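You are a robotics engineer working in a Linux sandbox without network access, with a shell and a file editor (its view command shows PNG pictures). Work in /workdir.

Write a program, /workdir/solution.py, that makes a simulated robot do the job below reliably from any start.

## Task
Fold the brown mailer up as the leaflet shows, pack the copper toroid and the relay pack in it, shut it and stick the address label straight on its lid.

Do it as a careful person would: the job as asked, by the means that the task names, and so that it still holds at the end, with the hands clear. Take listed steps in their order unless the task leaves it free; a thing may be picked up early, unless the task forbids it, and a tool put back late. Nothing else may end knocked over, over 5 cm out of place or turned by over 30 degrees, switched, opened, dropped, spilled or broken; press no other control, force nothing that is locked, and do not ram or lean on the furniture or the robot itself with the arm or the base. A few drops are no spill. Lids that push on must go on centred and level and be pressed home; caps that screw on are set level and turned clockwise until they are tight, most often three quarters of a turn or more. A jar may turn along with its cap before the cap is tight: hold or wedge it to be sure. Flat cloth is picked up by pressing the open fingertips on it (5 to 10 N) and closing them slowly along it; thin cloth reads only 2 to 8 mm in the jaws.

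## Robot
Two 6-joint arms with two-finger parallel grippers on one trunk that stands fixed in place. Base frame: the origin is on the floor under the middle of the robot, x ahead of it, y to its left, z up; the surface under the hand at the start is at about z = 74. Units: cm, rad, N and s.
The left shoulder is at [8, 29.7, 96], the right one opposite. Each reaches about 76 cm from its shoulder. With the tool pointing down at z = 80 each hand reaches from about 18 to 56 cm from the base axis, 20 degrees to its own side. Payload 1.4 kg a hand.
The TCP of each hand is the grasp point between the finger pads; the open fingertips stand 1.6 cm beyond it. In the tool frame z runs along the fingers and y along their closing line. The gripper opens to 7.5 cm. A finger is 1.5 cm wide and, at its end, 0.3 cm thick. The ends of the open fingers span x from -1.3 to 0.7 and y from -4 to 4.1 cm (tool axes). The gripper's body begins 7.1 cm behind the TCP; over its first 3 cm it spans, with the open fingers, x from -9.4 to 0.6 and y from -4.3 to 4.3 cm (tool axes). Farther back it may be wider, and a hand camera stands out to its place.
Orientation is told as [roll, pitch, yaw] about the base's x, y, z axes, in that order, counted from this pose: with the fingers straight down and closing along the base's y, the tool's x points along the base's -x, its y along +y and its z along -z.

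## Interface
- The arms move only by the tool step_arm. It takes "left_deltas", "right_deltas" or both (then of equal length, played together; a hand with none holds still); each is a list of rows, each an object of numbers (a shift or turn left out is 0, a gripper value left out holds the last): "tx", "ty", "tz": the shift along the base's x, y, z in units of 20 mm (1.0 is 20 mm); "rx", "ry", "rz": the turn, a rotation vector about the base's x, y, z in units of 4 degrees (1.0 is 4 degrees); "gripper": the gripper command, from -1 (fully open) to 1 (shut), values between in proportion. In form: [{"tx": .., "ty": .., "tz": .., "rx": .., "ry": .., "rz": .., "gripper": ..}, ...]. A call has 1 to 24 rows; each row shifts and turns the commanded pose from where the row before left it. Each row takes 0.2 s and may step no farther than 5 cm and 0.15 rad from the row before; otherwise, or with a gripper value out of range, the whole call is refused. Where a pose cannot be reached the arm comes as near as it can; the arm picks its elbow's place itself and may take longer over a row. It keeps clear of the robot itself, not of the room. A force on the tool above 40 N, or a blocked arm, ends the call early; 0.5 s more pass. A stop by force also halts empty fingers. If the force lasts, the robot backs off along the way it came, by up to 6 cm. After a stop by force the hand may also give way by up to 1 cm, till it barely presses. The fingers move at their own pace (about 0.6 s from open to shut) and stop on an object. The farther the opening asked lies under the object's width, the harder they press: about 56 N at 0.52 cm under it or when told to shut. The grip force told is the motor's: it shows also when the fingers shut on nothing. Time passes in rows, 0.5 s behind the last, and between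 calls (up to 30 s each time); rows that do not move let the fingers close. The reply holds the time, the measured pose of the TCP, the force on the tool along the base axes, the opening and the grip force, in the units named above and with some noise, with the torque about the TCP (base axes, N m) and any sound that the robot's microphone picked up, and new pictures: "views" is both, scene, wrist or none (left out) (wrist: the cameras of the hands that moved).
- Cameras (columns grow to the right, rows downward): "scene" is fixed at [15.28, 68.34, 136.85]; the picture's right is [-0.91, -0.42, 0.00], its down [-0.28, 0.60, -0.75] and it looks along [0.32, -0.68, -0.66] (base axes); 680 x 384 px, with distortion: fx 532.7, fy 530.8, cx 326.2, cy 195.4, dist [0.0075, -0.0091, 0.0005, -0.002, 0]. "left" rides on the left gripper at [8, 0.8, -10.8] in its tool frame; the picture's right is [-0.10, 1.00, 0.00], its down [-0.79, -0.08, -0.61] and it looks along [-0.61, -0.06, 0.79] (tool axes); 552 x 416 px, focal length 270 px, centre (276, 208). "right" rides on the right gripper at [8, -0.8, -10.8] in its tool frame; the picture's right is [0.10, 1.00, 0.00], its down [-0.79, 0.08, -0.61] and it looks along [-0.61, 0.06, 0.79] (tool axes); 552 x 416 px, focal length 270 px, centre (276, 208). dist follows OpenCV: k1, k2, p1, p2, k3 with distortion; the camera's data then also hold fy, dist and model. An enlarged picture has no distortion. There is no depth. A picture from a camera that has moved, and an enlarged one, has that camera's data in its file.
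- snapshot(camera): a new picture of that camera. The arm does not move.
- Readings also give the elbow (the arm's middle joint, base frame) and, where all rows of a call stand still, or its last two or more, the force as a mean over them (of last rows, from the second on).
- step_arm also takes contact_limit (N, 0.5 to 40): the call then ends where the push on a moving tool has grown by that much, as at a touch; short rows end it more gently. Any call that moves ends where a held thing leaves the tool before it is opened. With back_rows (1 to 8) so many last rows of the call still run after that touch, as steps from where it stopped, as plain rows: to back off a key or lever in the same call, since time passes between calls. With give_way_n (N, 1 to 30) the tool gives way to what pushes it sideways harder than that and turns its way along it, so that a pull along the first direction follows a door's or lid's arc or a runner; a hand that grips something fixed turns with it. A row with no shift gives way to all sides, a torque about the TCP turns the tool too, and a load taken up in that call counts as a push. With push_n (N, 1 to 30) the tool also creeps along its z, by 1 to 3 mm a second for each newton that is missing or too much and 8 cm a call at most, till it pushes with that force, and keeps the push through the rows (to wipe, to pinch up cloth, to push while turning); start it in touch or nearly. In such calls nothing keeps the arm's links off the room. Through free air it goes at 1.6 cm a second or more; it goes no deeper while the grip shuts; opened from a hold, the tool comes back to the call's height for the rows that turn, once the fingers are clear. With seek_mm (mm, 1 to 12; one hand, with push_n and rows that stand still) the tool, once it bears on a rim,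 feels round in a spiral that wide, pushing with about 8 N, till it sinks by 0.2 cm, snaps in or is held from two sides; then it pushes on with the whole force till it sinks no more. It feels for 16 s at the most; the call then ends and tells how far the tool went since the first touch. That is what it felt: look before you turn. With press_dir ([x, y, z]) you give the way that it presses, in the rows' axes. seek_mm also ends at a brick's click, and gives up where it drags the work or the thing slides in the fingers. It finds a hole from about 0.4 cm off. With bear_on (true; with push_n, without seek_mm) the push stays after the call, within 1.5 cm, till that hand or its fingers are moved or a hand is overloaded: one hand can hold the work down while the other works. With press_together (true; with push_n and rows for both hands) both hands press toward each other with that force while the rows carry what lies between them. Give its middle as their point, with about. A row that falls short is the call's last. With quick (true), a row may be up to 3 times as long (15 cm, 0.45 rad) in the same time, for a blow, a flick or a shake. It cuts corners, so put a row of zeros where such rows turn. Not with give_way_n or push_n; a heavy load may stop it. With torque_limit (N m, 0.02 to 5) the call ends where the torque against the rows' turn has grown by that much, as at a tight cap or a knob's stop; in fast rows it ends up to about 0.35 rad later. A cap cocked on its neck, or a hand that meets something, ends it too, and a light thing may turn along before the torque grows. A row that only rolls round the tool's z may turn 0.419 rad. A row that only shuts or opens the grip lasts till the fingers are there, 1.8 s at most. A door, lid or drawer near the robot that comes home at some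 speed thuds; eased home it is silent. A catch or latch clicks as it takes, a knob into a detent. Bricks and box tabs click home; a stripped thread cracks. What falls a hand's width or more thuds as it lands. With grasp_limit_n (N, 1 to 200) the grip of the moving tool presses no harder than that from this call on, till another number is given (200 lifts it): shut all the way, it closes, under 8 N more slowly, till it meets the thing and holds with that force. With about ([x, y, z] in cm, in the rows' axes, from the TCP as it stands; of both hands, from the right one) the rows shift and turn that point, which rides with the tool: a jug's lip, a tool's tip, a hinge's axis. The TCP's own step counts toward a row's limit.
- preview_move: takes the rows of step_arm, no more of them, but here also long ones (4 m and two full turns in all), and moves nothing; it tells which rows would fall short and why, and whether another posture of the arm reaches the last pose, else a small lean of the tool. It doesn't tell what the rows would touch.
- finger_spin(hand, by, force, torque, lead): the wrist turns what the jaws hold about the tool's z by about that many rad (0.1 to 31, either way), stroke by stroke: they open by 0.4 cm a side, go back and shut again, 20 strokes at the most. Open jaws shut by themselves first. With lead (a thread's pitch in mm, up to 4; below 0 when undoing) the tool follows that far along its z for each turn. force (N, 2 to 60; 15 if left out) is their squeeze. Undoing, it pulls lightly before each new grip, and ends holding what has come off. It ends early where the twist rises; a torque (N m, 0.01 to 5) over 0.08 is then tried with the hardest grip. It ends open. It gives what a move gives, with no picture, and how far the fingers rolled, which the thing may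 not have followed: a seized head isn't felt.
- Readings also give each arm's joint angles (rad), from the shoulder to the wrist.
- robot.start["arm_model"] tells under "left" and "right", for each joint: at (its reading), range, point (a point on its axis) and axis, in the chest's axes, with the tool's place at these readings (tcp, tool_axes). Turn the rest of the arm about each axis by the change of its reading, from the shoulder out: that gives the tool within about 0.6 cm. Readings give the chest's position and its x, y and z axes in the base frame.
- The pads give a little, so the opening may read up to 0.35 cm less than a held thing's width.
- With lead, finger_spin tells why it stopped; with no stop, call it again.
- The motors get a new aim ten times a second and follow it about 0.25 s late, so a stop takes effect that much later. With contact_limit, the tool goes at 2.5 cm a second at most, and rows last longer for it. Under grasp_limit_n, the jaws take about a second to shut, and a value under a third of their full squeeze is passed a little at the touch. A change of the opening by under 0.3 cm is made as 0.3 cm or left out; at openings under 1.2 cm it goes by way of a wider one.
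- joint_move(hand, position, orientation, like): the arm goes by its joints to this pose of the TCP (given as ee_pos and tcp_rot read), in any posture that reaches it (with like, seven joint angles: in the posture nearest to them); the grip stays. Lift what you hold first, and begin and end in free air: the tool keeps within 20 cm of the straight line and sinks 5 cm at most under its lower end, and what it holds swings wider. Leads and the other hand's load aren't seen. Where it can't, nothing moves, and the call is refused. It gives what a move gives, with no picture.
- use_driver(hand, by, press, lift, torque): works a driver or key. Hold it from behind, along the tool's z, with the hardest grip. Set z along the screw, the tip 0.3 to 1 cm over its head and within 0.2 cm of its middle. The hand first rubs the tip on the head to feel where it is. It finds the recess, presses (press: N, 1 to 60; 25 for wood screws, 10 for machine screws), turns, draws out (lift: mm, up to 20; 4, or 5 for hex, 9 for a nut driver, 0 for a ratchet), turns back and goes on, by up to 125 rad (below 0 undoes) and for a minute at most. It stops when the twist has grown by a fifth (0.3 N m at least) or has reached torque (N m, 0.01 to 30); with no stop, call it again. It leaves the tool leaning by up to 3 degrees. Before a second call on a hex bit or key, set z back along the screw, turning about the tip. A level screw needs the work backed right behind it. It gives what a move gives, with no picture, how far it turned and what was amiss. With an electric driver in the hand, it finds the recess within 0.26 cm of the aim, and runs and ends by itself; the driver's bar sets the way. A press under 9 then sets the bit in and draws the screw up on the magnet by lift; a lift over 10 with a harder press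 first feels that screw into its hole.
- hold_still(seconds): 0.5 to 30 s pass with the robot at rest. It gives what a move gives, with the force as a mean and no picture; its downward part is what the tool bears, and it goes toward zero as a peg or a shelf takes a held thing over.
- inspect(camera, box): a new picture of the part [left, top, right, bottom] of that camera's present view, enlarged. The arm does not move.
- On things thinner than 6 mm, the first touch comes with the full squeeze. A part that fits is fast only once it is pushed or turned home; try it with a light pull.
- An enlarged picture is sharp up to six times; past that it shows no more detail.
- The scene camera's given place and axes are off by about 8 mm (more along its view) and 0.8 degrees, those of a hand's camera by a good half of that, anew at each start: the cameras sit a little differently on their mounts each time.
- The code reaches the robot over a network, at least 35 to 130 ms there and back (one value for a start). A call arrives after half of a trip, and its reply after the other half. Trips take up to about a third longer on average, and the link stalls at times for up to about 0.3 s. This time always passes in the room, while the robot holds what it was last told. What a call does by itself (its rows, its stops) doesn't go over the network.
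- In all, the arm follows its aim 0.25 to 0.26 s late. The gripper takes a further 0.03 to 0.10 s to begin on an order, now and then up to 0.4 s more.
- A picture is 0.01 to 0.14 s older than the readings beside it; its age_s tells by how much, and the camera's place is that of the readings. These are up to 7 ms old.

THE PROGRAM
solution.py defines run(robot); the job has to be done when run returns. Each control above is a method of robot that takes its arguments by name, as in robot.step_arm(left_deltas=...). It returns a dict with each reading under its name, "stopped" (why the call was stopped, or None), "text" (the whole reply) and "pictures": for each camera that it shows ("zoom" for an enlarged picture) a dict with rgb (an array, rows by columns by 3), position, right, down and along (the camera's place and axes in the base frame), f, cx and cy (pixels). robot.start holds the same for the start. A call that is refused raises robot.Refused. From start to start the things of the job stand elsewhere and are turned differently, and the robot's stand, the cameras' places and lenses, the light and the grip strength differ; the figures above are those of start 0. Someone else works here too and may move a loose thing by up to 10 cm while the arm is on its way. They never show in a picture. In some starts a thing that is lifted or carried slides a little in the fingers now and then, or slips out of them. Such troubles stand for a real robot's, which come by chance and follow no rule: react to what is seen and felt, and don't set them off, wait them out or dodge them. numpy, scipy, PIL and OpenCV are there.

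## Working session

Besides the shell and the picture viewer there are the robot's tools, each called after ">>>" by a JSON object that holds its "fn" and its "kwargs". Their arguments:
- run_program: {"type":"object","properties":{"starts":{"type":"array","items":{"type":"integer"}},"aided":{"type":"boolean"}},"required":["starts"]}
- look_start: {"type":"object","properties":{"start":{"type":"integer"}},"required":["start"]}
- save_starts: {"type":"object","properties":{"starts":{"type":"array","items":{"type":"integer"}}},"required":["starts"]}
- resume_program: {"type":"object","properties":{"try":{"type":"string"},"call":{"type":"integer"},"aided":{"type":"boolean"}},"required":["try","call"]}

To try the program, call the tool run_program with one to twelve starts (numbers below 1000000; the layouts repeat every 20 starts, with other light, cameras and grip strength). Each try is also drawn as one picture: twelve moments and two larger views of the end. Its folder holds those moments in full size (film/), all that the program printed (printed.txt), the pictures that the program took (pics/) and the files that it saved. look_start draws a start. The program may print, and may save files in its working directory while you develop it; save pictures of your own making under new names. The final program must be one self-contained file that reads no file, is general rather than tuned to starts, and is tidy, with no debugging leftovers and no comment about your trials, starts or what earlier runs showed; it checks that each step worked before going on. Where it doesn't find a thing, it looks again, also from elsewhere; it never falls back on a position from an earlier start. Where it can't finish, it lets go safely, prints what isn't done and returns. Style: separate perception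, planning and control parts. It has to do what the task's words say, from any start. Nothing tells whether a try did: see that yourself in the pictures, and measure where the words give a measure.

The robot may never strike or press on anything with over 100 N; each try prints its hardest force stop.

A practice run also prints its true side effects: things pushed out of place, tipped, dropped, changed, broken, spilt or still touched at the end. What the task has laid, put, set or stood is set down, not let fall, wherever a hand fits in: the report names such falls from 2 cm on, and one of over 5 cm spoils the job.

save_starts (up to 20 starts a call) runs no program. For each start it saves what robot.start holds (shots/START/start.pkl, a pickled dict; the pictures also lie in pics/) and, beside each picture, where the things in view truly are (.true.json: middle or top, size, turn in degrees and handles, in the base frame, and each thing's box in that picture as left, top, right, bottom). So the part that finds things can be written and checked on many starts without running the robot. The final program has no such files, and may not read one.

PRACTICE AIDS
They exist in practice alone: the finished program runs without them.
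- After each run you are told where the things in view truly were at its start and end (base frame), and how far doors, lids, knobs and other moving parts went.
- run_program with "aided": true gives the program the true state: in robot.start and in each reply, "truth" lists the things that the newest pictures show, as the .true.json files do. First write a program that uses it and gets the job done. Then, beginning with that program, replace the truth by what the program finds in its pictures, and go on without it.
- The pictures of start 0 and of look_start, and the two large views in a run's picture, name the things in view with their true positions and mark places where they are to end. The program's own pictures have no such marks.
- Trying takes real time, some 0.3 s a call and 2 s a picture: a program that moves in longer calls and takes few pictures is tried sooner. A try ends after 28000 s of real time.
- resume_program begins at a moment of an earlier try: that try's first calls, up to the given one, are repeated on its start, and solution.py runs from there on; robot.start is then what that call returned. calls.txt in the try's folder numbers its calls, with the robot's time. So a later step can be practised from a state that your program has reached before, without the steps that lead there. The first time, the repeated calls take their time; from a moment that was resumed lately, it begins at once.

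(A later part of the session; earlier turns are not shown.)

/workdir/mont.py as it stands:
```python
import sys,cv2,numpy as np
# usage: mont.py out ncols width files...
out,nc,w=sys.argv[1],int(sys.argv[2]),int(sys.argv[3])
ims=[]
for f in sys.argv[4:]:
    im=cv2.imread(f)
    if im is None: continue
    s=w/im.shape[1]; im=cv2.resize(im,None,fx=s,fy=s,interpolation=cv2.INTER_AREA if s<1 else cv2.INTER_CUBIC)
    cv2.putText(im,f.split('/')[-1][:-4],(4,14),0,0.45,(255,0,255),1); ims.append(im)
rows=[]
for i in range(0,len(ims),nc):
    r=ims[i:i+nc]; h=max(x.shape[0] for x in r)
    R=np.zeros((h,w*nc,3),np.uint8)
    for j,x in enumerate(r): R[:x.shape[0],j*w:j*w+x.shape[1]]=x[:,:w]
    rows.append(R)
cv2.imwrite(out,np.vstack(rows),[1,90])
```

```bash
cd /workdir; cat src/55_things.py; sed -n 1,175p src/38_things.py
```

```text
# ---------------------------------------------------------------- control: the items and the label


class Handling:
    """Moves the items, and brings the label from its feeder to the lid."""

    ITEM_GRIP = 20  # N

    def __init__(self, bench):
        self.bench, self.rig, self.watcher = bench, bench.rig, bench.watcher
        self.belief, self.room, self.arms = bench.belief, bench.room, bench.arms

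    def reach_item(self, item, planner):
        """Brings a hand over an item, wherever it is by then; returns the plan for moving it."""
        for _ in range(4):
            planned = self.watcher.places[item]
            plan = planner(planned)
            if plan is None:
                raise Trouble(f"no room to move the {item.name}")
            self.rig.travel({plan.hand: plan.opening}, **{plan.hand: plan.approach, OTHER[plan.hand]: rest_pose(OTHER[plan.hand])})
            self.rig.settle(plan.hand, within=0.25, tries=2)
            if not self.watcher.sight_item(item, plan.hand):
                self.watcher.search_item(item)
                continue
            frame = min((self.watcher.places[item] @ level(0, 0, turn, 0) for turn in (0, math.pi)),
                        key=lambda f: gap(f, planned)[1])
            if gap(frame, planned)[0] < 1.5 and gap(frame, planned)[1] < rad(12):
                plan.aim(frame)
                if self.room.body_leeway(plan.hand, self.room.commanded(plan.hand, [Step(plan.taking, plan.opening)])).min() > 0.4:
                    return plan
        raise Trouble(f"the {item.name} did not stay where it was seen")

    def drag(self, item, planner):
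        """Draws an item over the table as a planner tells."""
        plan = self.reach_item(item, planner)
        self.rig.go(speed=1.2, **{plan.hand: raised(plan.taking, 1.5)})
        self.rig.settle(plan.hand, within=0.25, tries=2)
        self.rig.play({plan.hand: plan.stroke})
        self.watcher.note_item(item, plan.result)
        self.rig.go(**{plan.hand: pose(plan.shift) @ plan.approach})
        self.watcher.sight_item(item, plan.hand)

    def holds(self, plan):
        return self.arms[plan.hand].opening > min(plan.width, 4.2) - 1.2

    def transfer(self, item, planner, into_box):
        """Picks an item up and sets it down as a planner tells."""
        plan = self.reach_item(item, planner)
        hand = plan.hand
        self.rig.go(speed=1.6, **{hand: plan.taking @ pose(-2.8 * Z)})
        self.rig.settle(hand, within=0.25, tries=2)
        self.rig.go(speed=0.8, **{hand: raised(plan.taking, 0.1)})
        if (self.arms[hand].tool - plan.taking)[2, 3] > 1.1:
            raise Trouble(f"a finger came down on the {item.name}")
        self.rig.settle(hand, within=0.15, tries=3)
        self.rig.grip(hand, 0, self.ITEM_GRIP)
        plan.taken(self.arms[hand].tool)
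        self.bench.note("taken", hand)
        try:
            if abs(self.arms[hand].opening - plan.width) > 0.8:
                raise Trouble(f"the fingers missed the {item.name}")
            self.carry(plan, [raised(plan.taking, 1)] + plan.way)
            if into_box:
                self.aim_at_box(plan)
            self.carry(plan, [plan.above(plan.height)] * 2)
            self.rig.settle(hand, within=0.15, tries=2)
            self.carry(plan, [plan.above(z) for z in np.r_[np.arange(plan.height - 1.2, 1.5, -1.2), 1.2, 0.9]])
            self.rig.settle(hand, within=0.2, tries=2)
            self.carry(plan, [plan.above(z) for z in (0.5, 0.2, -0.1)])
        except Trouble:
            self.put_down(plan)
            self.watcher.forget_item(item)
            raise
        self.bench.note("set down", hand)
        self.let_item_go(plan, plan.above(0))
        self.watcher.note_item(item, plan.result)

    def aim_at_box(self, plan):
        """From over the mailer, corrects where the item is to go; takes it back the way it came if the mailer is gone."""
        box = self.belief.box
        try:
            self.watcher.look(plan.hand)
        except Trouble:
            self.carry(plan, plan.way[::-1])
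            raise
        plan.target = self.belief.box @ inv(box) @ plan.target

    def carry(self, plan, tools):
        self.rig.play({plan.hand: [Step(tool) for tool in tools]})
        if not self.holds(plan):
            raise Trouble(f"the {plan.item.name} slipped from the fingers")

    def put_down(self, plan):
        """Ends a transfer early: lowers what the hand still holds until it rests, and lets go."""
        tool = self.arms[plan.hand].goal
        if self.holds(plan):
            lowest = raised(tool, plan.taking[2, 3] - tool[2, 3])
            with contextlib.suppress(Trouble):
                self.rig.play({plan.hand: self.rig.line(tool, lowest, 1)}, contact_limit=12)
        self.let_item_go(plan, self.arms[plan.hand].goal)

    def let_item_go(self, plan, tool):
        self.rig.grip(plan.hand, min(plan.width + plan.PLAY, OPEN))
        self.rig.withdraw({plan.hand: [Step(tool @ pose(-Z * back)) for back in np.r_[0.4, np.arange(1, plan.height + 2, 1.5)]]})

    def peel(self, plan):
        """Takes the label off its feeder."""
        hand = plan.hand
        self.rig.travel({hand: plan.opening}, **{hand: self.watcher.label @ plan.viewing})
        self.rig.settle(hand, within=0.2, tries=2)
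        self.belief.hand_moved(hand)
        label = self.watcher.sight_label(hand, self.watcher.label, "range")
        if label is None or gap(label, self.watcher.label)[0] > 4:
            raise Trouble("the label is not where it was")
        self.rig.go(speed=1.2, **{hand: label @ plan.approach})
        self.rig.settle(hand, within=0.15, tries=3)
        try:
            self.rig.go(speed=0.6, **{hand: label @ plan.astride})
            self.rig.settle(hand, within=0.22, tries=2)
            self.bench.play(label, **{hand: [Step(plan.closing(plan.pitch / 2), max(1.5, plan.opening / 2))] * 3
                                      + [Step(plan.grip, 0)] * 5})
            self.bench.note("pinched", hand, label=label)
            pinched_at = self.bench.tip(hand, label)[2]
            if not any(self.height_after_twist(plan, label, twist) > pinched_at + 0.75 for twist in plan.twists):
                raise Trouble("the label did not come off its backing")
        except Trouble:
            self.bench.play(label, **{hand: [Step(plan.astride @ pose(-back * Z), plan.opening)
                                             for back in (0, 0, 0, 0.5, 1, 2, 3.5, 5)]})
            raise
        self.bench.play(label, **{hand: [Step(tool) for tool in plan.lifting]})

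    def height_after_twist(self, plan, label, twist):
        """Twists the pinched label and tries to lift it; returns the height that the fingertips get to."""
        hand, lifted = plan.hand, raised(plan.grip, plan.TEST_LIFT)
        self.bench.play(label, **{hand: [Step(plan.twisted(twist * share)) for share in (0, 0.25, 0.5, 0.7, 0.85, 1, 1)]})
        self.bench.note("twisted", hand, label=label)
        self.bench.play(label, **{hand: [Step(blend(plan.twisted(twist), lifted, share)) for share in (0.25, 0.5, 0.75, 1)]})
        self.bench.note("tested", hand, label=label)
        return self.bench.tip(hand, label)[2]

    def hover(self, plan):
        """Holds the label over the lid and turns it straight; returns whether the other hand's camera shows it there."""
        hand, holder = plan.hand, OTHER[plan.hand]
        self.room.loads[hand] = plan.load
        self.watcher.visit(holder, self.watcher.beside_label(holder, plan.outline(self.belief.box, rad(9))))
        self.watcher.look(holder)
        frame = self.belief.box @ LABEL_PLACE
        self.rig.travel({hand: 0}, **{hand: frame @ plan.approach})
        for left in (2, 1, 0):
            self.rig.go(speed=1, **{hand: frame @ raised(plan.hovering, 1.2)})
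            self.rig.settle(hand, within=0.2, tries=2)
            self.rig.go(speed=0.4, **{hand: frame @ plan.hovering})
            held = self.arms[hand].tool @ inv(plan.flat)
            seen = self.watcher.sight_label(holder, held, "pitch", least=0.35)
            if seen is None:
                return left < 2
            turn = yaw_of(inv(held) @ seen)
            self.bench.note("hovering", hand, turn=deg(turn), pitch=deg(plan.pitch), seen=deg(math.acos(seen[2, 2])))
            if abs(turn) < rad(1.5) or not left:
                return True
            plan.straighten(self.room, self.belief.box, np.clip(turn, -rad(6), rad(6)))

    def lay(self, plan):
        """Lays the label that a hand holds on the lid, and draws that hand out while the other presses it on."""
        hand, holder, frame = plan.hand, OTHER[plan.hand], self.belief.box @ LABEL_PLACE
        self.bench.play(frame, **{hand: [Step(raised(plan.lowering[0], z)) for z in (1, 0.65, 0.3)]
                                  + [Step(tool) for tool in plan.lowering]})
        self.bench.note("laid", hand)
        self.room.loads.clear()
        for _ in range(3):
            with contextlib.suppress(Trouble):
                plan.fits(self.room, self.belief.box, self.belief.angles, 0)
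                self.rig.travel({holder: 0}, **{holder: self.belief.box @ plan.hold.approach})
                self.rig.settle(holder, within=0.2, tries=2)
                self.bench.take_down(holder, plan.hold)
                break
        self.bench.play(frame, **{hand: [Step(plan.lowering[-1], 0.5)] + [Step(plan.leaving[0], 1.0)] * 3
                                  + [Step(tool, 1.0) for tool in plan.leaving]})
        self.bench.note("left", hand)
        self.bench.release(holder)
        self.belief.nudged(0.4, 2)

    def smooth(self, label):
        """Presses the label on at its corners and sides."""
        box = self.belief.box
        for hand, side in SIDES.items():
            spots = [apply(inv(box) @ label, vec(side * u, v, 0))[:2]
                     for u, v in ((0.9, -1.9), (3.2, -1.9), (3.2, 1.8), (0.9, 0.6))]
            for presser, hold in filter(None, [lid_press(self.room, box, spot, 9, (hand, OTHER[hand])) for spot in spots]):
                self.rig.travel({presser: 0}, **{presser: box @ hold.approach, OTHER[presser]: rest_pose(OTHER[presser])})
                self.bench.play(box, **{presser: hold.taking() + hold.leaving()})
# ---------------------------------------------------------------- planning: moving the items and the label


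def glide(room, hand, start, end):
    """Tool poses up to the last of two, with the fingertips on a straight line."""
    turns, shift = np.diff(room.postures(hand, [start, end]).q, axis=0), apply(end, FINGERTIP) - apply(start, FINGERTIP)
    count = math.ceil(max(np.linalg.norm(shift) / 1.8, np.abs(turns).max() / 0.08, 1))
    return [on_line(room, hand, start, end, share) for share in np.arange(1, count) / count] + [end]


class Transfer:
    """Takes an item by its sides and sets it down elsewhere. In its frames x points to the camera's side."""

    LOW, HIGH = 2.6, 7.8  # heights at which it passes over the other item, and over the mailer's walls
    PLAY = 0.6  # by which the fingers open to let go
    opening = OPEN

    def __init__(self, hand, item, frame, turn, lean):
        self.hand, self.item, self.turn = hand, item, level(0, 0, rad(turn), 0)
        self.width = 2 * item.half[int(turn % 180 == 0)]
        axes = aimed(Z + X * math.tan(rad(lean)), X)
        centred = placed(axes, np.zeros(3), (-0.15, 0, TIP - 0.6))
        self.grip = raised(centred, 0.2 - apply(centred, tip_corner(axes, -Z))[2])
        self.aim(frame)

    def aim(self, frame):
        self.taking = frame @ self.turn @ self.grip
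        self.approach = self.taking @ pose(-7.5 * Z)

    def taken(self, tool):
        """Allows for where along the item the fingers have really shut."""
        along = self.grip[:3, :3] @ inv(self.taking)[:3, :3] @ (tool - self.taking)[:3, 3] * X
        self.grip = pose(along) @ self.grip

    def can_take(self, room, card):
        return room.allows(self.hand, [Step(blend(self.approach, self.taking, share), OPEN) for share in (0, 0.5, 1)], card)

    def above(self, height):
        return self.target @ pose(height * Z) @ self.grip

    def can_bring(self, room, card, target, stations=()):
        """Whether it can be set down in a frame, by way of some stations, at the last of which it is raised; plans the way."""
        self.target, self.height = target, self.HIGH if stations else self.LOW
        stroke = [Step(self.above(0) @ pose(-Z * back), self.width + self.PLAY) for back in (0, self.height + 1)]
        if not room.allows(self.hand, stroke, card):
            return False
        over = [pose(station - target[:3, 3]) @ self.above(0) for station in stations]
        corners = [raised(tool, self.LOW) for tool in [self.taking] + over] + [raised(tool, self.height) for tool in over[-1:]]
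        corners.append(self.above(self.height))
        self.way = corners[:1] + [tool for a, b in zip(corners, corners[1:]) for tool in glide(room, self.hand, a, b)]
        hull = np.vstack([apply(tool @ inv(self.turn @ self.grip), self.item.hull) for tool in self.way])
        if min(thing.distance(hull).min() for thing in room.things.values()) < 0.4:
            return False
        centres, radii = (postures := room.postures(self.hand, self.way, self.width)).centres, postures.radii
        if len(card) and min(cKDTree(card).query(hull)[0].min() + 0.7, (cKDTree(card).query(centres)[0] - radii).min()) < 1.6:
            return False
        return room.allows(self.hand, [Step(tool, self.width) for tool in self.way + [self.above(self.height / 2)]], card)

    @property
    def result(self):
        """The item's pose afterwards."""
        frame = self.target @ inv(self.turn)
        return level(*frame[:2, 3], 0 if self.item.round else yaw_of(frame))


class Drag:
    """Draws an item over the table under the shut fingertips, which trail the wrist."""

    PRESS, opening = 8.0, 0.0

    def __init__(self, hand, item, frame, shift, lean, turn):
        self.hand, self.item, self.shift = hand, item, shift
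        self.axes = aimed(Z + unit(shift) * math.tan(rad(lean)), rot(Z * rad(turn)) @ unit(shift))
        self.aim(frame)

    def aim(self, frame):
        press = Press(self.axes, frame[:3, 3] + unit(self.shift) + 2 * self.item.half * Z, self.PRESS)
        self.taking, self.approach = press.tool, raised(press.tool @ pose(-4 * Z), 3)
        force = press.force + 0.3 * self.PRESS * unit(self.shift)
        self.stroke = press.taking() + [Step(pose(share * self.shift) @ press.tool, force=force) for share in np.linspace(0, 1, 14)]
        self.stroke += [step.within(pose(self.shift)) for step in press.leaving()]
        self.result = pose(self.shift) @ frame


def plan_drag(room, item, frame, card):
    """A drag of an item that lies too near the robot or too far from it into easy reach, or None."""
    room, card_points = room.without(item.name), cKDTree(card)
    reach = lambda point: min(math.dist(point[:2], arm.points[0][:2]) for arm in room.kinematics.values())
    easy = lambda point, more: point[0] > 28 + more and reach(point) < 56 - more
    spare = lambda hull: min([card_points.query(hull)[0].min() - 0.5]
                             + [thing.distance(hull).min() for thing in room.things.values()])
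    if easy(frame[:3, 3], 0):
        return None
    hull = apply(frame, item.hull)
    for length, bearing in itertools.product((7, 10, 13, 16, 20, 24), range(0, 360, 15)):
        shift = length * heading(rad(bearing))
        spares = (spare(hull + share * shift) - share for share in np.linspace(0, 1, 9))
        if easy(frame[:3, 3] + shift, 2) and min(spares) > min(spare(hull), 0.5) - 0.2:
            for hand, lean, turn in itertools.product(HANDS, (12, 30, 42, 52, 60), (0, 90, -90, 180)):
                drag = Drag(hand, item, frame, shift, lean, turn)
                if room.allows(hand, [Step(drag.approach)] + drag.stroke[::2], card):
                    return drag
    return None


def takings(room, item, frame, card, leans, turns=()):
    """The ways to take an item that there is room for, the preferred ones first."""
    for hand in HANDS:
        toward = room.kinematics[hand].points[0] - frame[:3, 3]
        facing = lambda turn: abs(wrap(yaw_of(frame) + rad(turn) - math.atan2(toward[1], toward[0])))
        for group in ([range(0, 360, 30)] if item.round else [(0, 180), turns]):
            for lean in leans:
                ways = (Transfer(hand, item, frame, turn, lean) for turn in sorted(group, key=facing)[:5])
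                yield from (way for way in ways if way.can_take(room, card))


PACKED_AT = {RELAY: -2.8, TOROID: 3.8}


def plan_packing(room, item, frame, box, angles):
    """A transfer of an item into the open mailer, or None. The hand leans away from the lid; lid and walls may give a little."""
    card = standing_card(box, [{**angles, "front": rad(83), "back": rad(85), "lid": min(angles["lid"], 0) - rad(3)}])
    room, lean = room.without(item.name), rad(12)
    for way in takings(room, item, frame, card, (14, 24, 33)):
        side = SIDES[way.hand]
        target = box @ pose((PACKED_AT[item], 1.0, CARD + way.width / 2 * math.sin(lean)),
                            rot(X * lean) @ rot(Z * math.pi * (side < 0)))
        for stations in ([(17.5, -1.5)], [(23, 2), (17.5, -1.5)]):
            if way.can_bring(room, card, target, [apply(box, vec(u * side, v, CARD)) for u, v in stations]):
                return way
    return None


def parking_spots(room, near, kept_clear):
    """Free spots on the left of the table that lie apart from some points, the better ones first."""
    spots = np.array([(x, y, TABLE_Z) for x in np.arange(max(room.things["table"].edge + 6, 26), 53, 3)
                      for y in np.arange(24, 47, 2.75)])
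    spots = spots[np.min([thing.distance(spots) for thing in room.things.values()], 0) > 6.5]
    apart = cKDTree(kept_clear).query(spots)[0]
    off_centre = np.linalg.norm(spots[:, :2] - [36, 36], axis=1)
    cost = -3 * np.minimum(apart, 12) + 0.1 * np.linalg.norm(spots - near, axis=1) + 0.3 * off_centre
    return spots[np.argsort(cost)]


def plan_parking(room, item, frame, layout, card):
    """A transfer of an item to a spot that is out of the way and from which it can be packed, or None."""
    room = room.without(item.name)
    spots = parking_spots(room, frame[:3, 3], layout.covered)[:12]
    for way in itertools.islice(takings(room, item, frame, card, (8, 20, 32, 42, 52), (90, 270)), 12):
        for spot in spots:
            for bearing in (180, 150, 210, 120, 240) if way.width < 5 else (110, 250, 90, 270):
                if way.can_bring(room, card, level(*spot[:2], rad(bearing))) and layout.can_surely_pack(room, item, way.result):
                    return way
    return None


class Layout:
    """The best frame for folding the flat blank, and the points that it covers there and on its way."""

    def __init__(self, room, box):
        room, flat = room.without(RELAY.name, TOROID.name), dict.fromkeys(HINGES, 0.0)
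        walled = {**flat, **{name: rad(88) for name in HINGES if name in ("front", "back") or name.endswith("ear")}}
        self.rolled = {**walled, **{name: rad(90) for side in SIDES for name in family(side + " outer")}}
        rolling = lambda frame, side: fitting(room, frame, roll_pushes(side, walled), walled)
        homes = (best_frame(room, BEST_PLACE, walled, lambda frame: test(rolling(frame, side) for side in SIDES))
                 for test in (all, any))
        self.home = next((home for home in homes if home is not None), BEST_PLACE)
        first = best_frame(room, self.home, flat, lambda frame: fitting(room, frame, front_wall_raisings(HANDS, flat), flat))
        path = plan_slide(room, box, self.home if first is None else first, flat)
        self.worked, passed = (np.vstack([apply(frame, BLANK[::3]) for frame in frames])
                               for frames in ([self.home, path[-1]], path))
        self.covered, self.verdicts = np.vstack([self.worked, passed]), {}

    def can_pack(self, room, item, place):
        return plan_packing(room, item, place, self.home, self.rolled) is not None
```

```bash
cd /workdir; tail -110 runs/144_start208/calls.txt | awk '{printf "%s:%s:%s ", $1,$2,substr($4,1,4)}'; echo; ls runs/144_start208/pics | grep -v json | tail -40 | tr '\n' ' '; cat runs/144_start208/pics/$(ls runs/144_start208/pics | grep json | tail -1)
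```

```text
474:946.2:step 475:946.3:snap 476:948.4:step 477:949.4:step 478:950.3:step 479:951.9:step 480:953.0:step 481:954.0:step 482:954.9:step 483:960.7:step 484:962.0:step 485:965.3:step 486:966.3:step 487:967.2:step 488:970.8:step 489:970.9:insp 490:971.0:snap 491:971.0:snap 492:974.0:step 493:974.1:snap 494:976.7:step 495:976.8:insp 496:977.0:snap 497:977.0:snap 498:982.3:step 499:982.4:snap 500:982.5:snap 501:987.8:step 502:987.9:snap 503:988.0:snap 504:990.9:step 505:990.9:snap 506:991.0:snap 507:991.2:snap 508:995.0:step 509:995.1:snap 510:997.7:step 511:998.7:step 512:999.6:step 513:1001.2:step 514:1004.2:step 515:1005.2:step 516:1006.2:step 517:1009.3:step 518:1009.3:insp 519:1009.4:snap 520:1009.5:snap 521:1013.3:step 522:1014.3:step 523:1015.2:step 524:1015.3:snap 525:1017.9:step 526:1018.9:step 527:1019.9:step 528:1021.5:step 529:1024.5:step 530:1025.5:step 531:1026.4:step 532:1029.6:step 533:1029.6:insp 534:1029.7:snap 535:1029.8:snap 536:1033.8:step 537:1034.8:step 538:1035.7:step 539:1035.8:snap 540:1038.3:step 541:1039.2:step 542:1040.2:step 543:1041.9:step 544:1044.9:step 545:1045.9:step 546:1046.8:step 547:1050.0:step 548:1050.0:insp 549:1050.1:snap 550:1050.2:snap 551:1054.0:step 552:1055.0:step 553:1056.0:step 554:1056.0:snap 555:1058.7:step 556:1059.6:step 557:1060.6:step 558:1062.4:step 559:1065.4:step 560:1066.3:step 561:1067.3:step 562:1070.5:step 563:1070.5:insp 564:1070.6:snap 565:1070.7:snap 566:1074.4:step 567:1075.4:step 568:1076.4:step 569:1076.4:snap 570:1079.1:step 571:1080.0:step 572:1081.0:step 573:1082.6:step 574:1085.8:step 575:1086.8:step 576:1087.8:step 577:1090.9:step 578:1091.0:insp 579:1091.0:snap 580:1091.1:snap 581:1092.9:step 582:1094.0:step 583:1096.7:step 
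496_right.png 498_left.png 521_zoom.png 522_left.png 523_right.png 527_left.png 541_zoom.png 542_left.png 543_right.png 545_left.png 547_zoom.png 548_left.png 549_right.png 552_left.png 553_right.png 555_left.png 556_right.png 558_left.png 559_right.png 560_scene.png 562_left.png 571_zoom.png 572_left.png 573_right.png 577_left.png 586_zoom.png 587_left.png 588_right.png 592_left.png 602_zoom.png 603_left.png 604_right.png 608_left.png 617_zoom.png 618_left.png 619_right.png 623_left.png 632_zoom.png 633_left.png 634_right.png {"position": [21.06, -31.99, 103.04], "right": [-0.829, 0.5586, 0.0268], "down": [0.2357, 0.3054, 0.9226], "along": [0.5072, 0.7712, -0.3849], "f": 270.3, "cx": 276.0, "cy": 208.0, "age_s": 0.027}
```

```bash
cd /workdir; P=runs/144_start208/pics; python3 mont.py v/a.jpg 3 520 $P/545_left.png $P/547_zoom.png $P/560_scene.png $P/562_left.png $P/577_left.png $P/592_left.png $P/608_left.png $P/617_zoom.png runs/144_start208/film/$(ls runs/144_start208/film | tail -1); ls runs/144_start208/film; sed -n 175,215p src/38_things.py; cat src/45_watching.py
```

```text
00_0s.png
01_34s.png
02_75s.png
03_121s.png
04_185s.png
05_262s.png
06_367s.png
07_511s.png
08_705s.png
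09_836s.png
10_982s.png
11_1097s.png
        return plan_packing(room, item, place, self.home, self.rolled) is not None

    def can_surely_pack(self, room, item, place):
        """Whether an item can be packed from a place, also if it comes to lie a little off."""
        key = item.name, *np.round(place[:2].ravel(), 1)
        if key not in self.verdicts:
            misses = [pose(vec(0, 0.8 * way, 0)) @ place @ level(0, 0, rad(turn), 0)
                      for way, turn in ((0, 0), (1, 6), (1, -6), (-1, 0))]
            self.verdicts[key] = all(self.can_pack(room, item, missed) for missed in misses)
        return self.verdicts[key]

    def suits(self, room, item, place):
        """Whether an item lies clear of the work and can be packed from there."""
        apart = lambda points: np.linalg.norm(points - place[:3, 3], axis=1).min()
        return apart(self.worked) > 8 and apart(self.covered) > 5.5 and self.can_pack(room, item, place)


LABEL_PLACE = pose((1.2, 0.15, HEIGHT + CARD))  # on the shut lid
FLAP = 1.73  # the width of the label's free strip


def flap_bent(angle):
    return turn_about((FLAP - LABEL_HALF[1]) * Y, -angle * X)


class Peel:
    """Pinches the label's free edge, in the middle or at the corner that is farther from the hand's camera, and twists it
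    off its backing. Poses are in the label's frame."""

    hand, TEST_LIFT = "right", 1.3

    def __init__(self, camera, slant, pitch, by_corner):
        self.camera, self.pitch, self.along, self.twists = camera, rad(pitch), -2.6 * camera * by_corner, []
        bite = np.interp(pitch, [35, 65], [0.95, 1.3])
        self.flat = placed(rot(Z * rad(slant)) @ aimed(-Y, camera * X), vec(self.along, bite - LABEL_HALF[1], 0), FINGERTIP)
        self.grip, self.opening = self.closing(0), 2 * FLAP * math.sin(self.pitch) + 1.2
        self.astride = self.closing(self.pitch * 0.9)
        self.approach = self.astride @ pose(-3.2 * Z)
        self.viewing = raised(self.astride @ pose(-6.3 * Z), 1.2)
        self.lifting = [pose((0, -back, up)) @ self.grip for back, up in ((0.2, 2.5), (0.6, 4), (1, 5.5), (1.5, 7))]

# ---------------------------------------------------------------- control: looking

ITEMS = (RELAY, TOROID)


class Watcher:
    """Takes the cameras to where they are needed, and keeps track of where things are."""

    def __init__(self, rig):
        self.rig, self.belief, self.room, self.arms = rig, rig.belief, rig.room, rig.arms
        self.scene = Picture(rig.robot.start["pictures"]["scene"], "scene")
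        self.places, self.label, self.locked = {}, None, set()

    @property
    def table(self):
        return self.room.things["table"]

    def note_item(self, item, frame):
        self.places[item], self.room.things[item.name] = frame, item.block(frame)

    def forget_item(self, item):
        self.places.pop(item, None)
        self.room.things.pop(item.name, None)

    def note_label(self, frame):
        self.label, self.room.things["feeder"] = frame, feeder_block(frame)

    def pictures(self, *hands):
        for hand in hands:
            self.belief.hand_moved(hand)
        return [self.rig.picture(hand) for hand in hands]

    def close_up(self, source, points):
        """An enlarged picture of the part of a camera's view that holds these points, or None if they are outside it."""
        view = self.scene if source == "scene" else self.rig.wrap_picture(self.rig.robot.start["pictures"][source], source)
        self.belief.place_camera(view)
        pixels = view.project(points)
        half = view.size / 2 * np.clip((np.ptp(pixels, axis=0) / view.size).max(), 0.17, 1)
        middle = (pixels.min(0) + pixels.max(0)) / 2
        if np.any(np.abs(middle - view.size / 2) > view.size / 2):
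            return None
        middle = np.clip(middle, half, view.size - half)
        return self.rig.picture(source, np.r_[middle - half, middle + half])

    def tour(self, shift):
        """Pictures of the whole table from both hands."""
        pictures = []
        for poses in survey_poses(shift):
            self.rig.travel(dict.fromkeys(HANDS, 0), **poses)
            pictures += self.pictures(*HANDS)
        return pictures

    def on_table(self, point):
        return self.table.edge < point[0] < 80 and abs(point[1]) < 55

    def find_mounts(self):
        """Learns where each camera sits on its hand from the fingertips, as two close-ups with different grounds show them."""
        seen = {hand: [] for hand in HANDS}
        for poses in itertools.chain(survey_poses(4), survey_poses(0), [{hand: rest_pose(hand) for hand in HANDS}]):
            self.rig.travel(dict.fromkeys(seen, OPEN), **poses)
            for hand in list(seen):
                arm = self.arms[hand]
                if arm.opening <= OPEN - 0.1:
                    continue
                mount = find_fingertips(self.rig.picture(hand, [156, 115, 396, 245]), arm.mount)
                if mount is not None and any(gap(mount, other)[0] < 0.12 for other in seen[hand]):
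                    arm.mount = mount
                    del seen[hand]
                elif mount is not None:
                    seen[hand].append(mount)
            if not seen:
                break

    def survey(self):
        """Finds the flat blank, the table's bounds, the items and the label."""
        for shift in (0, 4, 2, 6):
            self.belief.forget()
            self.room.things.clear()
            seen = self.tour(shift)
            pictures = [self.rig.picture("scene")] + seen
            if not fit_blank(self.belief, pictures):
                continue
            self.room.things["table"] = Table(seen, self.belief.box)
            label, frames = find_label(seen, self.table.edge), [item.find(pictures, self.on_table) for item in ITEMS]
            if any(frame is None for frame in frames + [label]) or out_of_place(self.belief, seen, self.table):
                continue
            self.note_label(label)
            for item, frame in zip(ITEMS, frames):
                self.note_item(item, frame)
            self.table.clear(np.min([thing.distance(TABLE_GRID) for thing in self.room.without("table").things.values()], 0) < 3)
            return
        raise Trouble("the things of the job were not all found")

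    def calibrate(self):
        """Learns the arms' errors from varied views of the flat blank."""
        middle = np.clip(self.belief.box[:3, 3], [34, -8, TABLE_Z], [42, 8, TABLE_Z])
        for hand in HANDS:
            for tool in calibration_poses(self.room, hand, middle):
                self.visit(hand, tool)
                self.look(hand)

    def look(self, *hands, hinges=()):
        """Refines the mailer's pose from where these hands are; the named hinges may stand at any angle."""
        pictures, before = self.pictures(*hands), self.belief.copy()
        reassess(self.belief, pictures, hinges, self.table)
        if out_of_place(self.belief, pictures, self.table):
            self.belief.take_over(before)
            raise Trouble("the mailer is not where it was")

    def overview(self):
        """Pictures of the whole mailer: from both hands, and from the scene camera if it has it in view."""
        self.rig.travel(dict.fromkeys(HANDS, 0), **vantages(self.room, self.belief.box, self.belief.angles))
        points = apply(self.belief.box, mailer_points(self.belief.angles))
        scene = self.close_up("scene", np.vstack([points + 5 * way for way in (X, -X, Y, -Y, Z)]))
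        return self.pictures(*HANDS) + ([] if scene is None else [scene])

    def observe(self, hinges=()):
        """Measures the mailer anew, when these of its hinges may have come to any angle."""
        free = [name for name in HINGES if name not in self.locked]
        self.belief.loosen([self.belief.hinge(name) for name in free], rad(1.5))
        self.belief.nudged(0.15, 0.7)
        pictures, before = self.overview(), self.belief.copy()
        reassess(self.belief, pictures, [name for name in free if name in hinges], self.table)
        flat = all(angle < rad(30) for angle in before.angles.values())
        for search in ([], free, free):
            if not out_of_place(self.belief, pictures[:2], self.table):
                break
            self.belief.take_over(before)
            self.belief.nudged(1, 4)
            if flat and search and (frame := find_blank(pictures := self.tour(0))) is not None:
                self.belief.put(frame, 2, 6)
            relocate(self.belief, pictures[:2])
            pictures = self.overview()
            reassess(self.belief, pictures, [name for name in free if name in hinges or name in search], self.table)
        if out_of_place(self.belief, pictures[:2], self.table):
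            raise Trouble("the mailer was not found again")
        for item, place in list(self.places.items()):
            frame = item.find(pictures, lambda point: np.linalg.norm(point - place[:3, 3]) < 13)
            if frame is not None and gap(frame, place)[0] > 2:
                self.note_item(item, frame)

    def sight_item(self, item, hand):
        """Whether a hand's camera shows an item near its noted place; notes the new one."""
        place = self.places[item][:3, 3]
        frame = item.find(self.pictures(hand), lambda point: np.linalg.norm(point - place) < 13)
        if frame is not None:
            self.note_item(item, frame)
        return frame is not None

    def search_item(self, item):
        """Looks all over the table for an item."""
        self.forget_item(item)
        for shift in (0, 4):
            frame = item.find(self.tour(shift) + [self.rig.picture("scene")], self.on_table)
            if frame is not None:
                return self.note_item(item, frame)
        raise Trouble(f"the {item.name} was not found")

    def vantage(self, hand, frame, bearings, elevations, distances, room=None):
        """A pose from which a hand sees a frame's origin; the bearings count from its x."""
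        card = apply(self.belief.box, mailer_points(self.belief.angles))
        return vantage(room or self.room, hand, frame[:3, 3], yaw_of(frame) + rad(np.array(bearings)), elevations, distances, card)

    def visit(self, hand, tool):
        self.rig.travel({hand: 0}, **{hand: tool, OTHER[hand]: rest_pose(OTHER[hand])})

    def over_lid(self, hand):
        bearings = 90 - SIDES[hand] * vec(90, 105, 75, 120, 140)
        return self.vantage(hand, self.belief.box @ LABEL_PLACE, bearings, (50, 42, 58), (26, 30))

    def beside_label(self, hand, steps):
        """A pose from which a hand sees the face of the label that the other holds over the lid, clear of that one's steps."""
        bearings, room = 90 - SIDES[hand] * vec(72, 60, 84, 95, 105, 120, 140), self.room.beside(OTHER[hand], steps)
        return self.vantage(hand, self.belief.box @ LABEL_PLACE, bearings, (50, 42, 34), (27, 31, 35), room)

    def visit_any(self, vantage):
        """Takes the hand that has the more room for it to its vantage; returns that hand."""
        tools = {hand: vantage(hand) for hand in HANDS}
        hand = max(HANDS, key=lambda hand: min(1.4, self.room.leeway(hand, self.room.postures(hand, tools[hand], OPEN))))
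        self.visit(hand, tools[hand])
        return hand

    def contents(self):
        """The items that are seen to lie in the open mailer."""
        bearings = lambda hand: SIDES[hand] * vec(20, 0, 40, 60, 90) - 90
        hand = self.visit_any(lambda hand: self.vantage(hand, self.belief.box, bearings(hand), (72, 66, 60), (30, 27)))
        picture, = self.pictures(hand)
        return [item for item in ITEMS if item.lies_in(picture, self.belief.box)]

    def label_on_lid(self):
        """The label's pose on the lid, or None if it is not seen there."""
        hand = self.visit_any(self.over_lid)
        self.look(hand)
        return self.sight_label(hand, self.belief.box @ LABEL_PLACE)

    def sight_label(self, hand, frame, freedom=None, least=0.6):
        """The label's pose as a hand's camera shows it near a frame, or None if less than a share of its outline is seen."""
        picture = self.close_up(hand, apply(frame, 2 * LABEL_HALF * np.array([X, -X, Y, -Y])))
        found, share = (None, 0) if picture is None else fit_label(picture, frame, freedom)
        return found if share > least else None

    def label_on_feeder(self):
        """Whether a close look shows the label at its noted place; notes the new one."""
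        self.visit("right", self.vantage("right", self.label, (-90, -65, -115, -40, -140, 0, 180), (55, 65, 45), (25, 29)))
        label = self.sight_label("right", self.label)
        if label is not None:
            self.note_label(label)
        return label is not None

    def find_label_again(self):
        """Measures the label on its feeder from nearby; if it is not there, looks all over the table."""
        for shift in (None, 0, 4):
            label = self.label if shift is None else find_label(self.tour(shift), self.table.edge)
            if label is not None:
                self.note_label(label)
                if self.label_on_feeder():
                    return
        raise Trouble("the label was not found")
```

View /workdir/v/a.jpg

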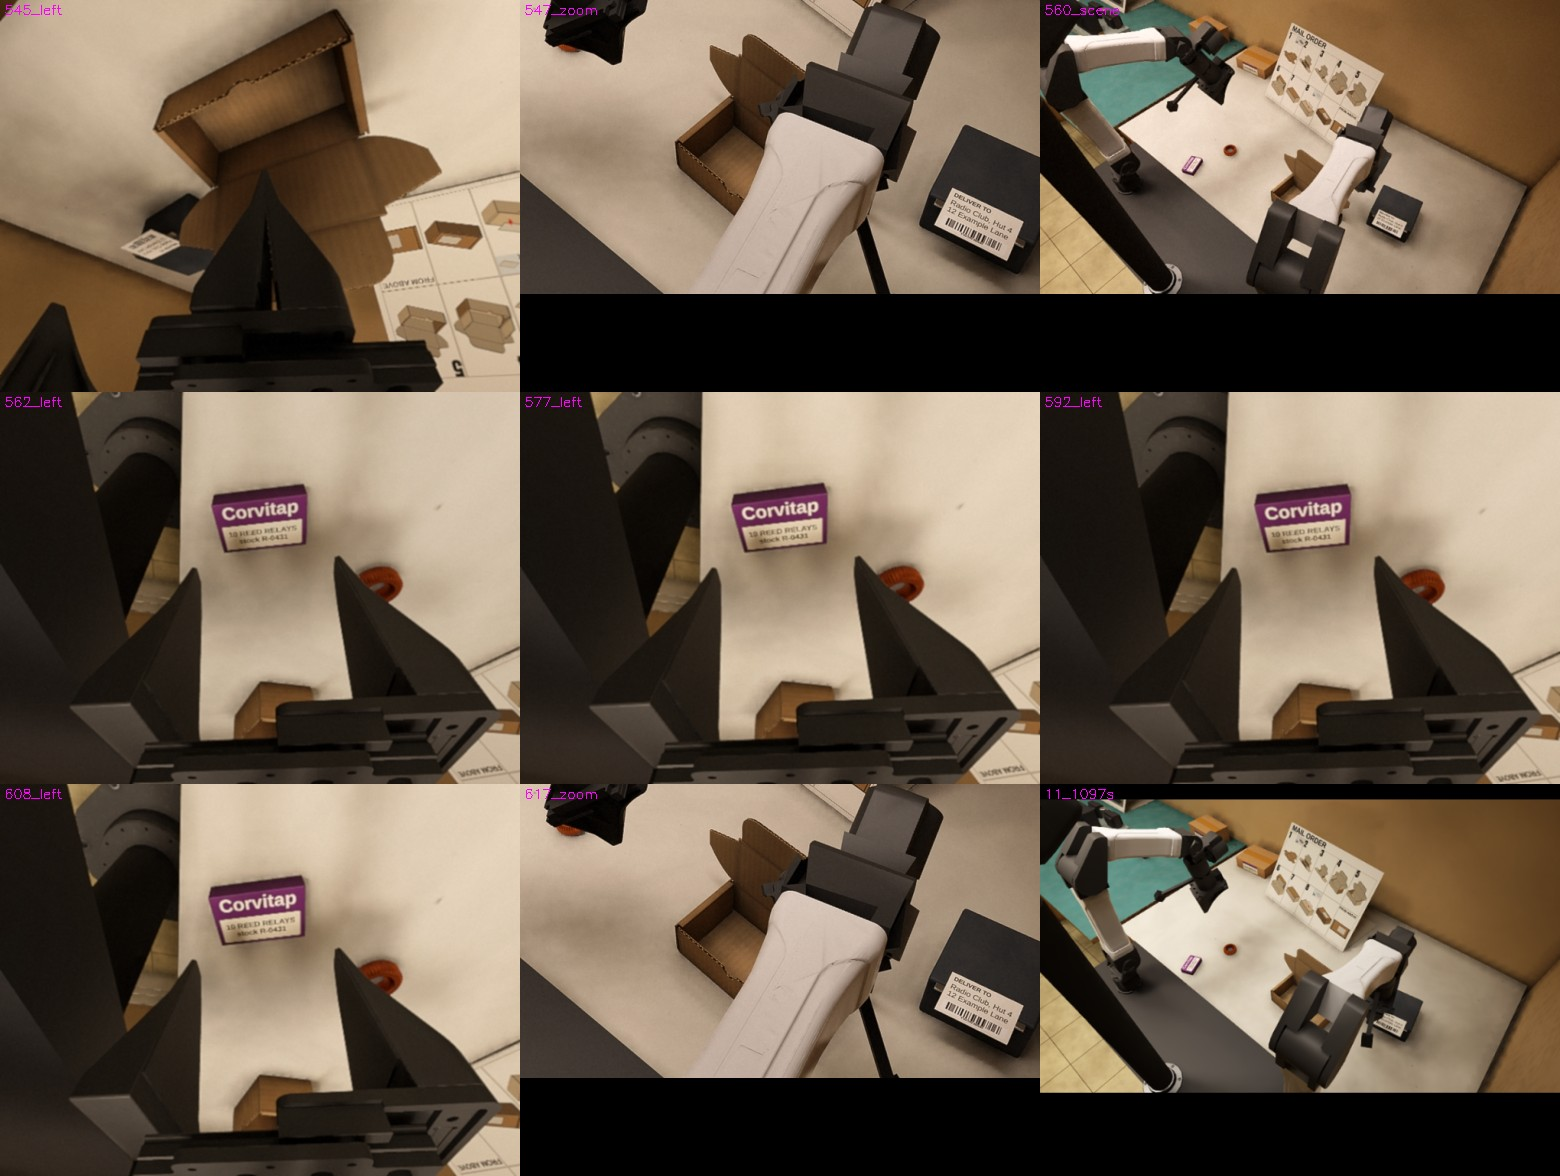

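```bash
cd /workdir; P=runs/144_start208/pics; F=runs/144_start208/film; python3 mont.py v/a.jpg 3 520 $F/00_0s.png $F/03_121s.png $F/09_836s.png $P/521_zoom.png $P/522_left.png $P/527_left.png $P/541_zoom.png $P/542_left.png $F/10_982s.png; sed -n 440,492p runs/144_start208/calls.txt | awk '{printf "%s:%s:%s ", $1,$2,substr($4,1,4)}'; sed -n 1,175p src/30_reach.py
```

```text
440:881.6:snap 441:881.6:snap 442:888.3:step 443:889.3:step 444:890.2:step 445:890.3:snap 446:895.2:step 447:895.3:snap 448:898.0:step 449:899.0:step 450:900.0:step 451:902.2:step 452:904.8:step 453:908.1:step 454:911.5:step 455:914.3:step 456:915.7:step 457:917.1:step 458:918.5:step 459:920.0:step 460:921.2:step 461:923.2:step 462:925.2:step 463:927.0:step 464:928.6:step 465:931.2:step 466:932.6:step 467:935.0:step 468:938.0:step 469:938.0:insp 470:938.1:snap 471:938.1:snap 472:944.3:step 473:945.3:step 474:946.2:step 475:946.3:snap 476:948.4:step 477:949.4:step 478:950.3:step 479:951.9:step 480:953.0:step 481:954.0:step 482:954.9:step 483:960.7:step 484:962.0:step 485:965.3:step 486:966.3:step 487:967.2:step 488:970.8:step 489:970.9:insp 490:971.0:snap 491:971.0:snap 492:974.0:step # ---------------------------------------------------------------- planning: what the arms can reach

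WRIST = vec(-4.4, 0, -16.62)  # where the last two joints' axes meet, in the tool frame


def _between(a, b, count):
    return [np.asarray(a) + (np.asarray(b) - np.asarray(a)) * share for share in np.linspace(0, 1, count)]


def finger_section(back):
    """A finger's extent along the tool's x, and its thickness, so far behind its tip."""
    return -0.55 - 0.87 * back, 0.6, np.interp(back, [0, 2.6, 7], [0.28, 0.65, 2.1])


def _finger_balls():
    balls = []
    for back in (0.3, 1.1, 2.1, 3.3, 4.7, 6.2, 7.7):
        low, high, thickness = finger_section(back)
        radius = max(thickness / 2, 0.3)
        balls += [(x, thickness / 2, TIP - back, radius)
                  for x in np.linspace(low + radius, high - radius, 2 + int((high - low) / 2.2))]
    balls.append((-8.6, 1.1, -6.3, 1.15))
    return np.vstack([np.array(balls) * [1, side, 1, 1] for side in (-1, 1)])


# Balls that cover a hand with shut fingers (x, y, z in the tool frame, and radius); the fingers' come first, their racks' last.
FINGER_BALLS = len(_finger_balls())
HAND_BALLS = np.vstack(
    [_finger_balls()] + [(x, y, -8.2, 1.0) for x in (-8.6, -5.9, -3.2, -0.4) for y in (-3.5, -1.2, 1.2, 3.5)]
    + [(-4.4, 0, -12.5, 3.3), (*WRIST, 4.0)] + _between((1.5, 0, -11.7, 0.9), (8.7, 0, -11.7, 1.7), 4)
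    + [(-8.4, -4.8, -8.2, 0.7), (-0.6, 4.8, -8.2, 0.7)])
JAW_SIDES = np.r_[np.sign(HAND_BALLS[:FINGER_BALLS, 1]), np.zeros(len(HAND_BALLS) - FINGER_BALLS - 2), 1, -1]


class Postures:
    """Closed-form joint angles of one arm for an array of tool poses, and balls that cover the arm."""

    UPPER, FORE, FORE_SKEW, LINK = 26.4, 25.22, rad(13.76), 7.39

    def __init__(self, kinematics, tools, widths=0.0):
        self.tools, side = tools, -SIDES[kinematics.hand]
        column, shoulder_z = kinematics.points[0], kinematics.points[1, 2]
        axes, origin = tools[..., :3, :3], tools[..., :3, 3]
        wrist = origin + axes @ WRIST
        away = (wrist - column) * [1, 1, 0]
        distance = np.linalg.norm(away, axis=-1)
        out = away / distance[..., None]
        across = np.cross(Z, out)
        dot = lambda a, b: np.sum(a * b, -1)
        in_plane = lambda angle: out * np.sin(angle)[..., None] + Z * np.cos(angle)[..., None]
        along = axes[..., 2]
        dip = (np.arctan2(dot(along, out), along[..., 2]) + rad(80)) % rad(360) - rad(80)
        link, knuckle = in_plane(dip), in_plane(dip + rad(90))
        r, z = distance - self.LINK * np.sin(dip) - 2.0, wrist[..., 2] - self.LINK * np.cos(dip) - shoulder_z
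        bend = np.arccos(np.clip((r ** 2 + z ** 2 - self.UPPER ** 2 - self.FORE ** 2) / (2 * self.UPPER * self.FORE), -1, 1))
        lift = np.arctan2(r, z) - np.arctan2(self.FORE * np.sin(bend), self.UPPER + self.FORE * np.cos(bend))
        elbow = bend + self.FORE_SKEW
        spin = np.arctan2(-side * dot(axes[..., 0], np.cross(along, knuckle)), dot(axes[..., 0], knuckle))
        self.q = np.stack([-side * np.arctan2(out[..., 1], out[..., 0]), lift, elbow, dip - lift - elbow,
                           np.arccos(np.clip(-side * dot(along, across), -1, 1)), spin], -1)
        low, high = kinematics.limits.T
        self.margin = np.minimum(np.minimum(self.q - low, high - self.q).min(-1), bend - rad(33))

        fourth, fore = wrist - self.LINK * link, in_plane(lift + bend)
        arm = (_between(fourth - 24 * fore, fourth - 5 * fore, 6) + [fourth - 1.1 * across, fourth + 1.1 * across]
               + _between(fourth + 2 * link - 5.2 * knuckle, wrist - 6.2 * knuckle, 3))
        own = HAND_BALLS[:, :3] + (np.asarray(widths)[..., None] / 2 * JAW_SIDES)[..., None] * Y
        hand = origin[..., None, :] + own @ np.swapaxes(axes, -1, -2)
        self.centres = np.concatenate([hand, np.stack(arm, -2)], -2)
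        self.radii = np.r_[HAND_BALLS[:, 3], [3.0] * 6, [4.3] * 2, [3.7] * 3]


def clearance(a, b, radii, others=None):
    """Least distance between two sets of balls, which have the same radii unless others are given; leading axes broadcast."""
    apart = np.linalg.norm(a[..., :, None, :] - b[..., None, :, :], axis=-1)
    return (apart - radii[:, None] - (radii if others is None else others)).min((-1, -2))


TIP_CORNERS = np.array([(x, y, TIP) for x in (-0.55, 0.6) for y in (-0.28, 0.28)])
ARM_GAP = 1.5


def tip_corner(axes, direction):
    """The corner of the shut fingertips that lies farthest along a direction."""
    return TIP_CORNERS[np.argmax(TIP_CORNERS @ axes.T @ direction)]


class Block:
    """An obstacle: a box with a pose and half sizes."""

    def __init__(self, place, half):
        self.place, self.half = place, np.asarray(half, float)

    def distance(self, points):
        beyond = np.abs(apply(inv(self.place), points)) - self.half
        return np.linalg.norm(np.maximum(beyond, 0), axis=-1) + np.minimum(beyond.max(-1), 0)


class Balls:
    """An obstacle: an arm in some postures, and a margin around it."""

    def __init__(self, postures, margin):
        self.centres = postures.centres.reshape(-1, 3)
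        self.radii = np.resize(postures.radii, len(self.centres)) + margin

    def distance(self, points):
        return (cdist(points.reshape(-1, 3), self.centres) - self.radii).min(1).reshape(points.shape[:-1])


class Room:
    """What the arms have to keep clear of."""

    BEAM = Block(pose((0, 0, 81)), (16.6, 43, 5.3))

    def __init__(self, kinematics, belief):
        self.kinematics, self.belief, self.things = kinematics, belief, {}
        self.loads = {}  # for a hand that holds something bulky: points of it, in the tool frame
        self.caution = 0.0  # more distance to keep from the robot itself, after it has refused a move
        self.give = 0.0  # how far the hands may bend standing card aside

    def yielding(self, give):
        room = copy.copy(self)
        room.give = give
        return room

    def without(self, *names):
        room = copy.copy(self)
        room.things = {name: thing for name, thing in self.things.items() if name not in names}
        return room

    def beside(self, hand, steps):
        """The room that is left while a hand goes through these steps."""
        room = copy.copy(self)
        room.things = {**self.things, hand: Balls(self.commanded(hand, steps), ARM_GAP + self.caution)}
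        return room

    def postures(self, hand, tools, widths=0.0):
        return Postures(self.kinematics[hand], np.asarray(tools), widths)

    def commanded(self, hand, steps):
        """The postures that the motors are sent to for these steps: off by the arm's errors, and farther in a push."""
        arm, tools = self.kinematics[hand], []
        for step, q in zip(steps, self.postures(hand, [step.target for step in steps]).q):
            tool = step.target if step.force is None else arm.chain(q + arm.lead(q, step.force, step.at))[0]
            tools.append(twisted(tool, -self.belief.arm_error(hand, error_basis(arm, q, 0))))
        return self.postures(hand, tools, [step.width or 0 for step in steps])

    def body_leeway(self, hand, postures):
        """For each posture, how far (cm) it stays from the robot's body and from the joints' limits."""
        centres, radii, own = postures.centres, postures.radii, slice(len(HAND_BALLS))
        column = np.linalg.norm((centres[..., own, :] - self.kinematics[hand].points[0])[..., :2], axis=-1)
        return np.minimum.reduce([(self.BEAM.distance(centres) - radii).min(-1), (column - radii[own] - 8).min(-1),
                                  deg(postures.margin) / 5])

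    def balls(self, hand, postures):
        """The centres and radii of the balls that cover an arm and its load."""
        if hand not in self.loads:
            return postures.centres, postures.radii
        load = postures.tools[..., None, :3, 3] + self.loads[hand] @ np.swapaxes(postures.tools[..., :3, :3], -1, -2)
        return np.concatenate([postures.centres, load], -2), np.r_[postures.radii, np.full(load.shape[-2], 1.5)]

    def leeway(self, hand, postures, card=None):
        """As the body's leeway, with the table, the things on it and these points of card counted in."""
        (centres, radii), body = self.balls(hand, postures), slice(FINGER_BALLS, None)
        gaps = [self.body_leeway(hand, postures), (centres[..., body, 2] - radii[body] - TABLE_Z).min(-1)]
        gaps += [(block.distance(centres) - radii).min(-1) for block in self.things.values()]
        if card is not None and len(card):
            gaps.append((cKDTree(card).query(centres, distance_upper_bound=9)[0] - radii).min(-1) + self.give)
        return np.minimum.reduce(gaps)

    def allows(self, hand, stroke, card, margin=0.4):
        """Whether a hand can go through these steps."""
        postures = self.postures(hand, [step.target for step in stroke], [step.width or 0 for step in stroke])
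        return (self.leeway(hand, postures, card).min() > margin
                and self.body_leeway(hand, self.commanded(hand, stroke)).min() > 0.6 + self.caution)
```

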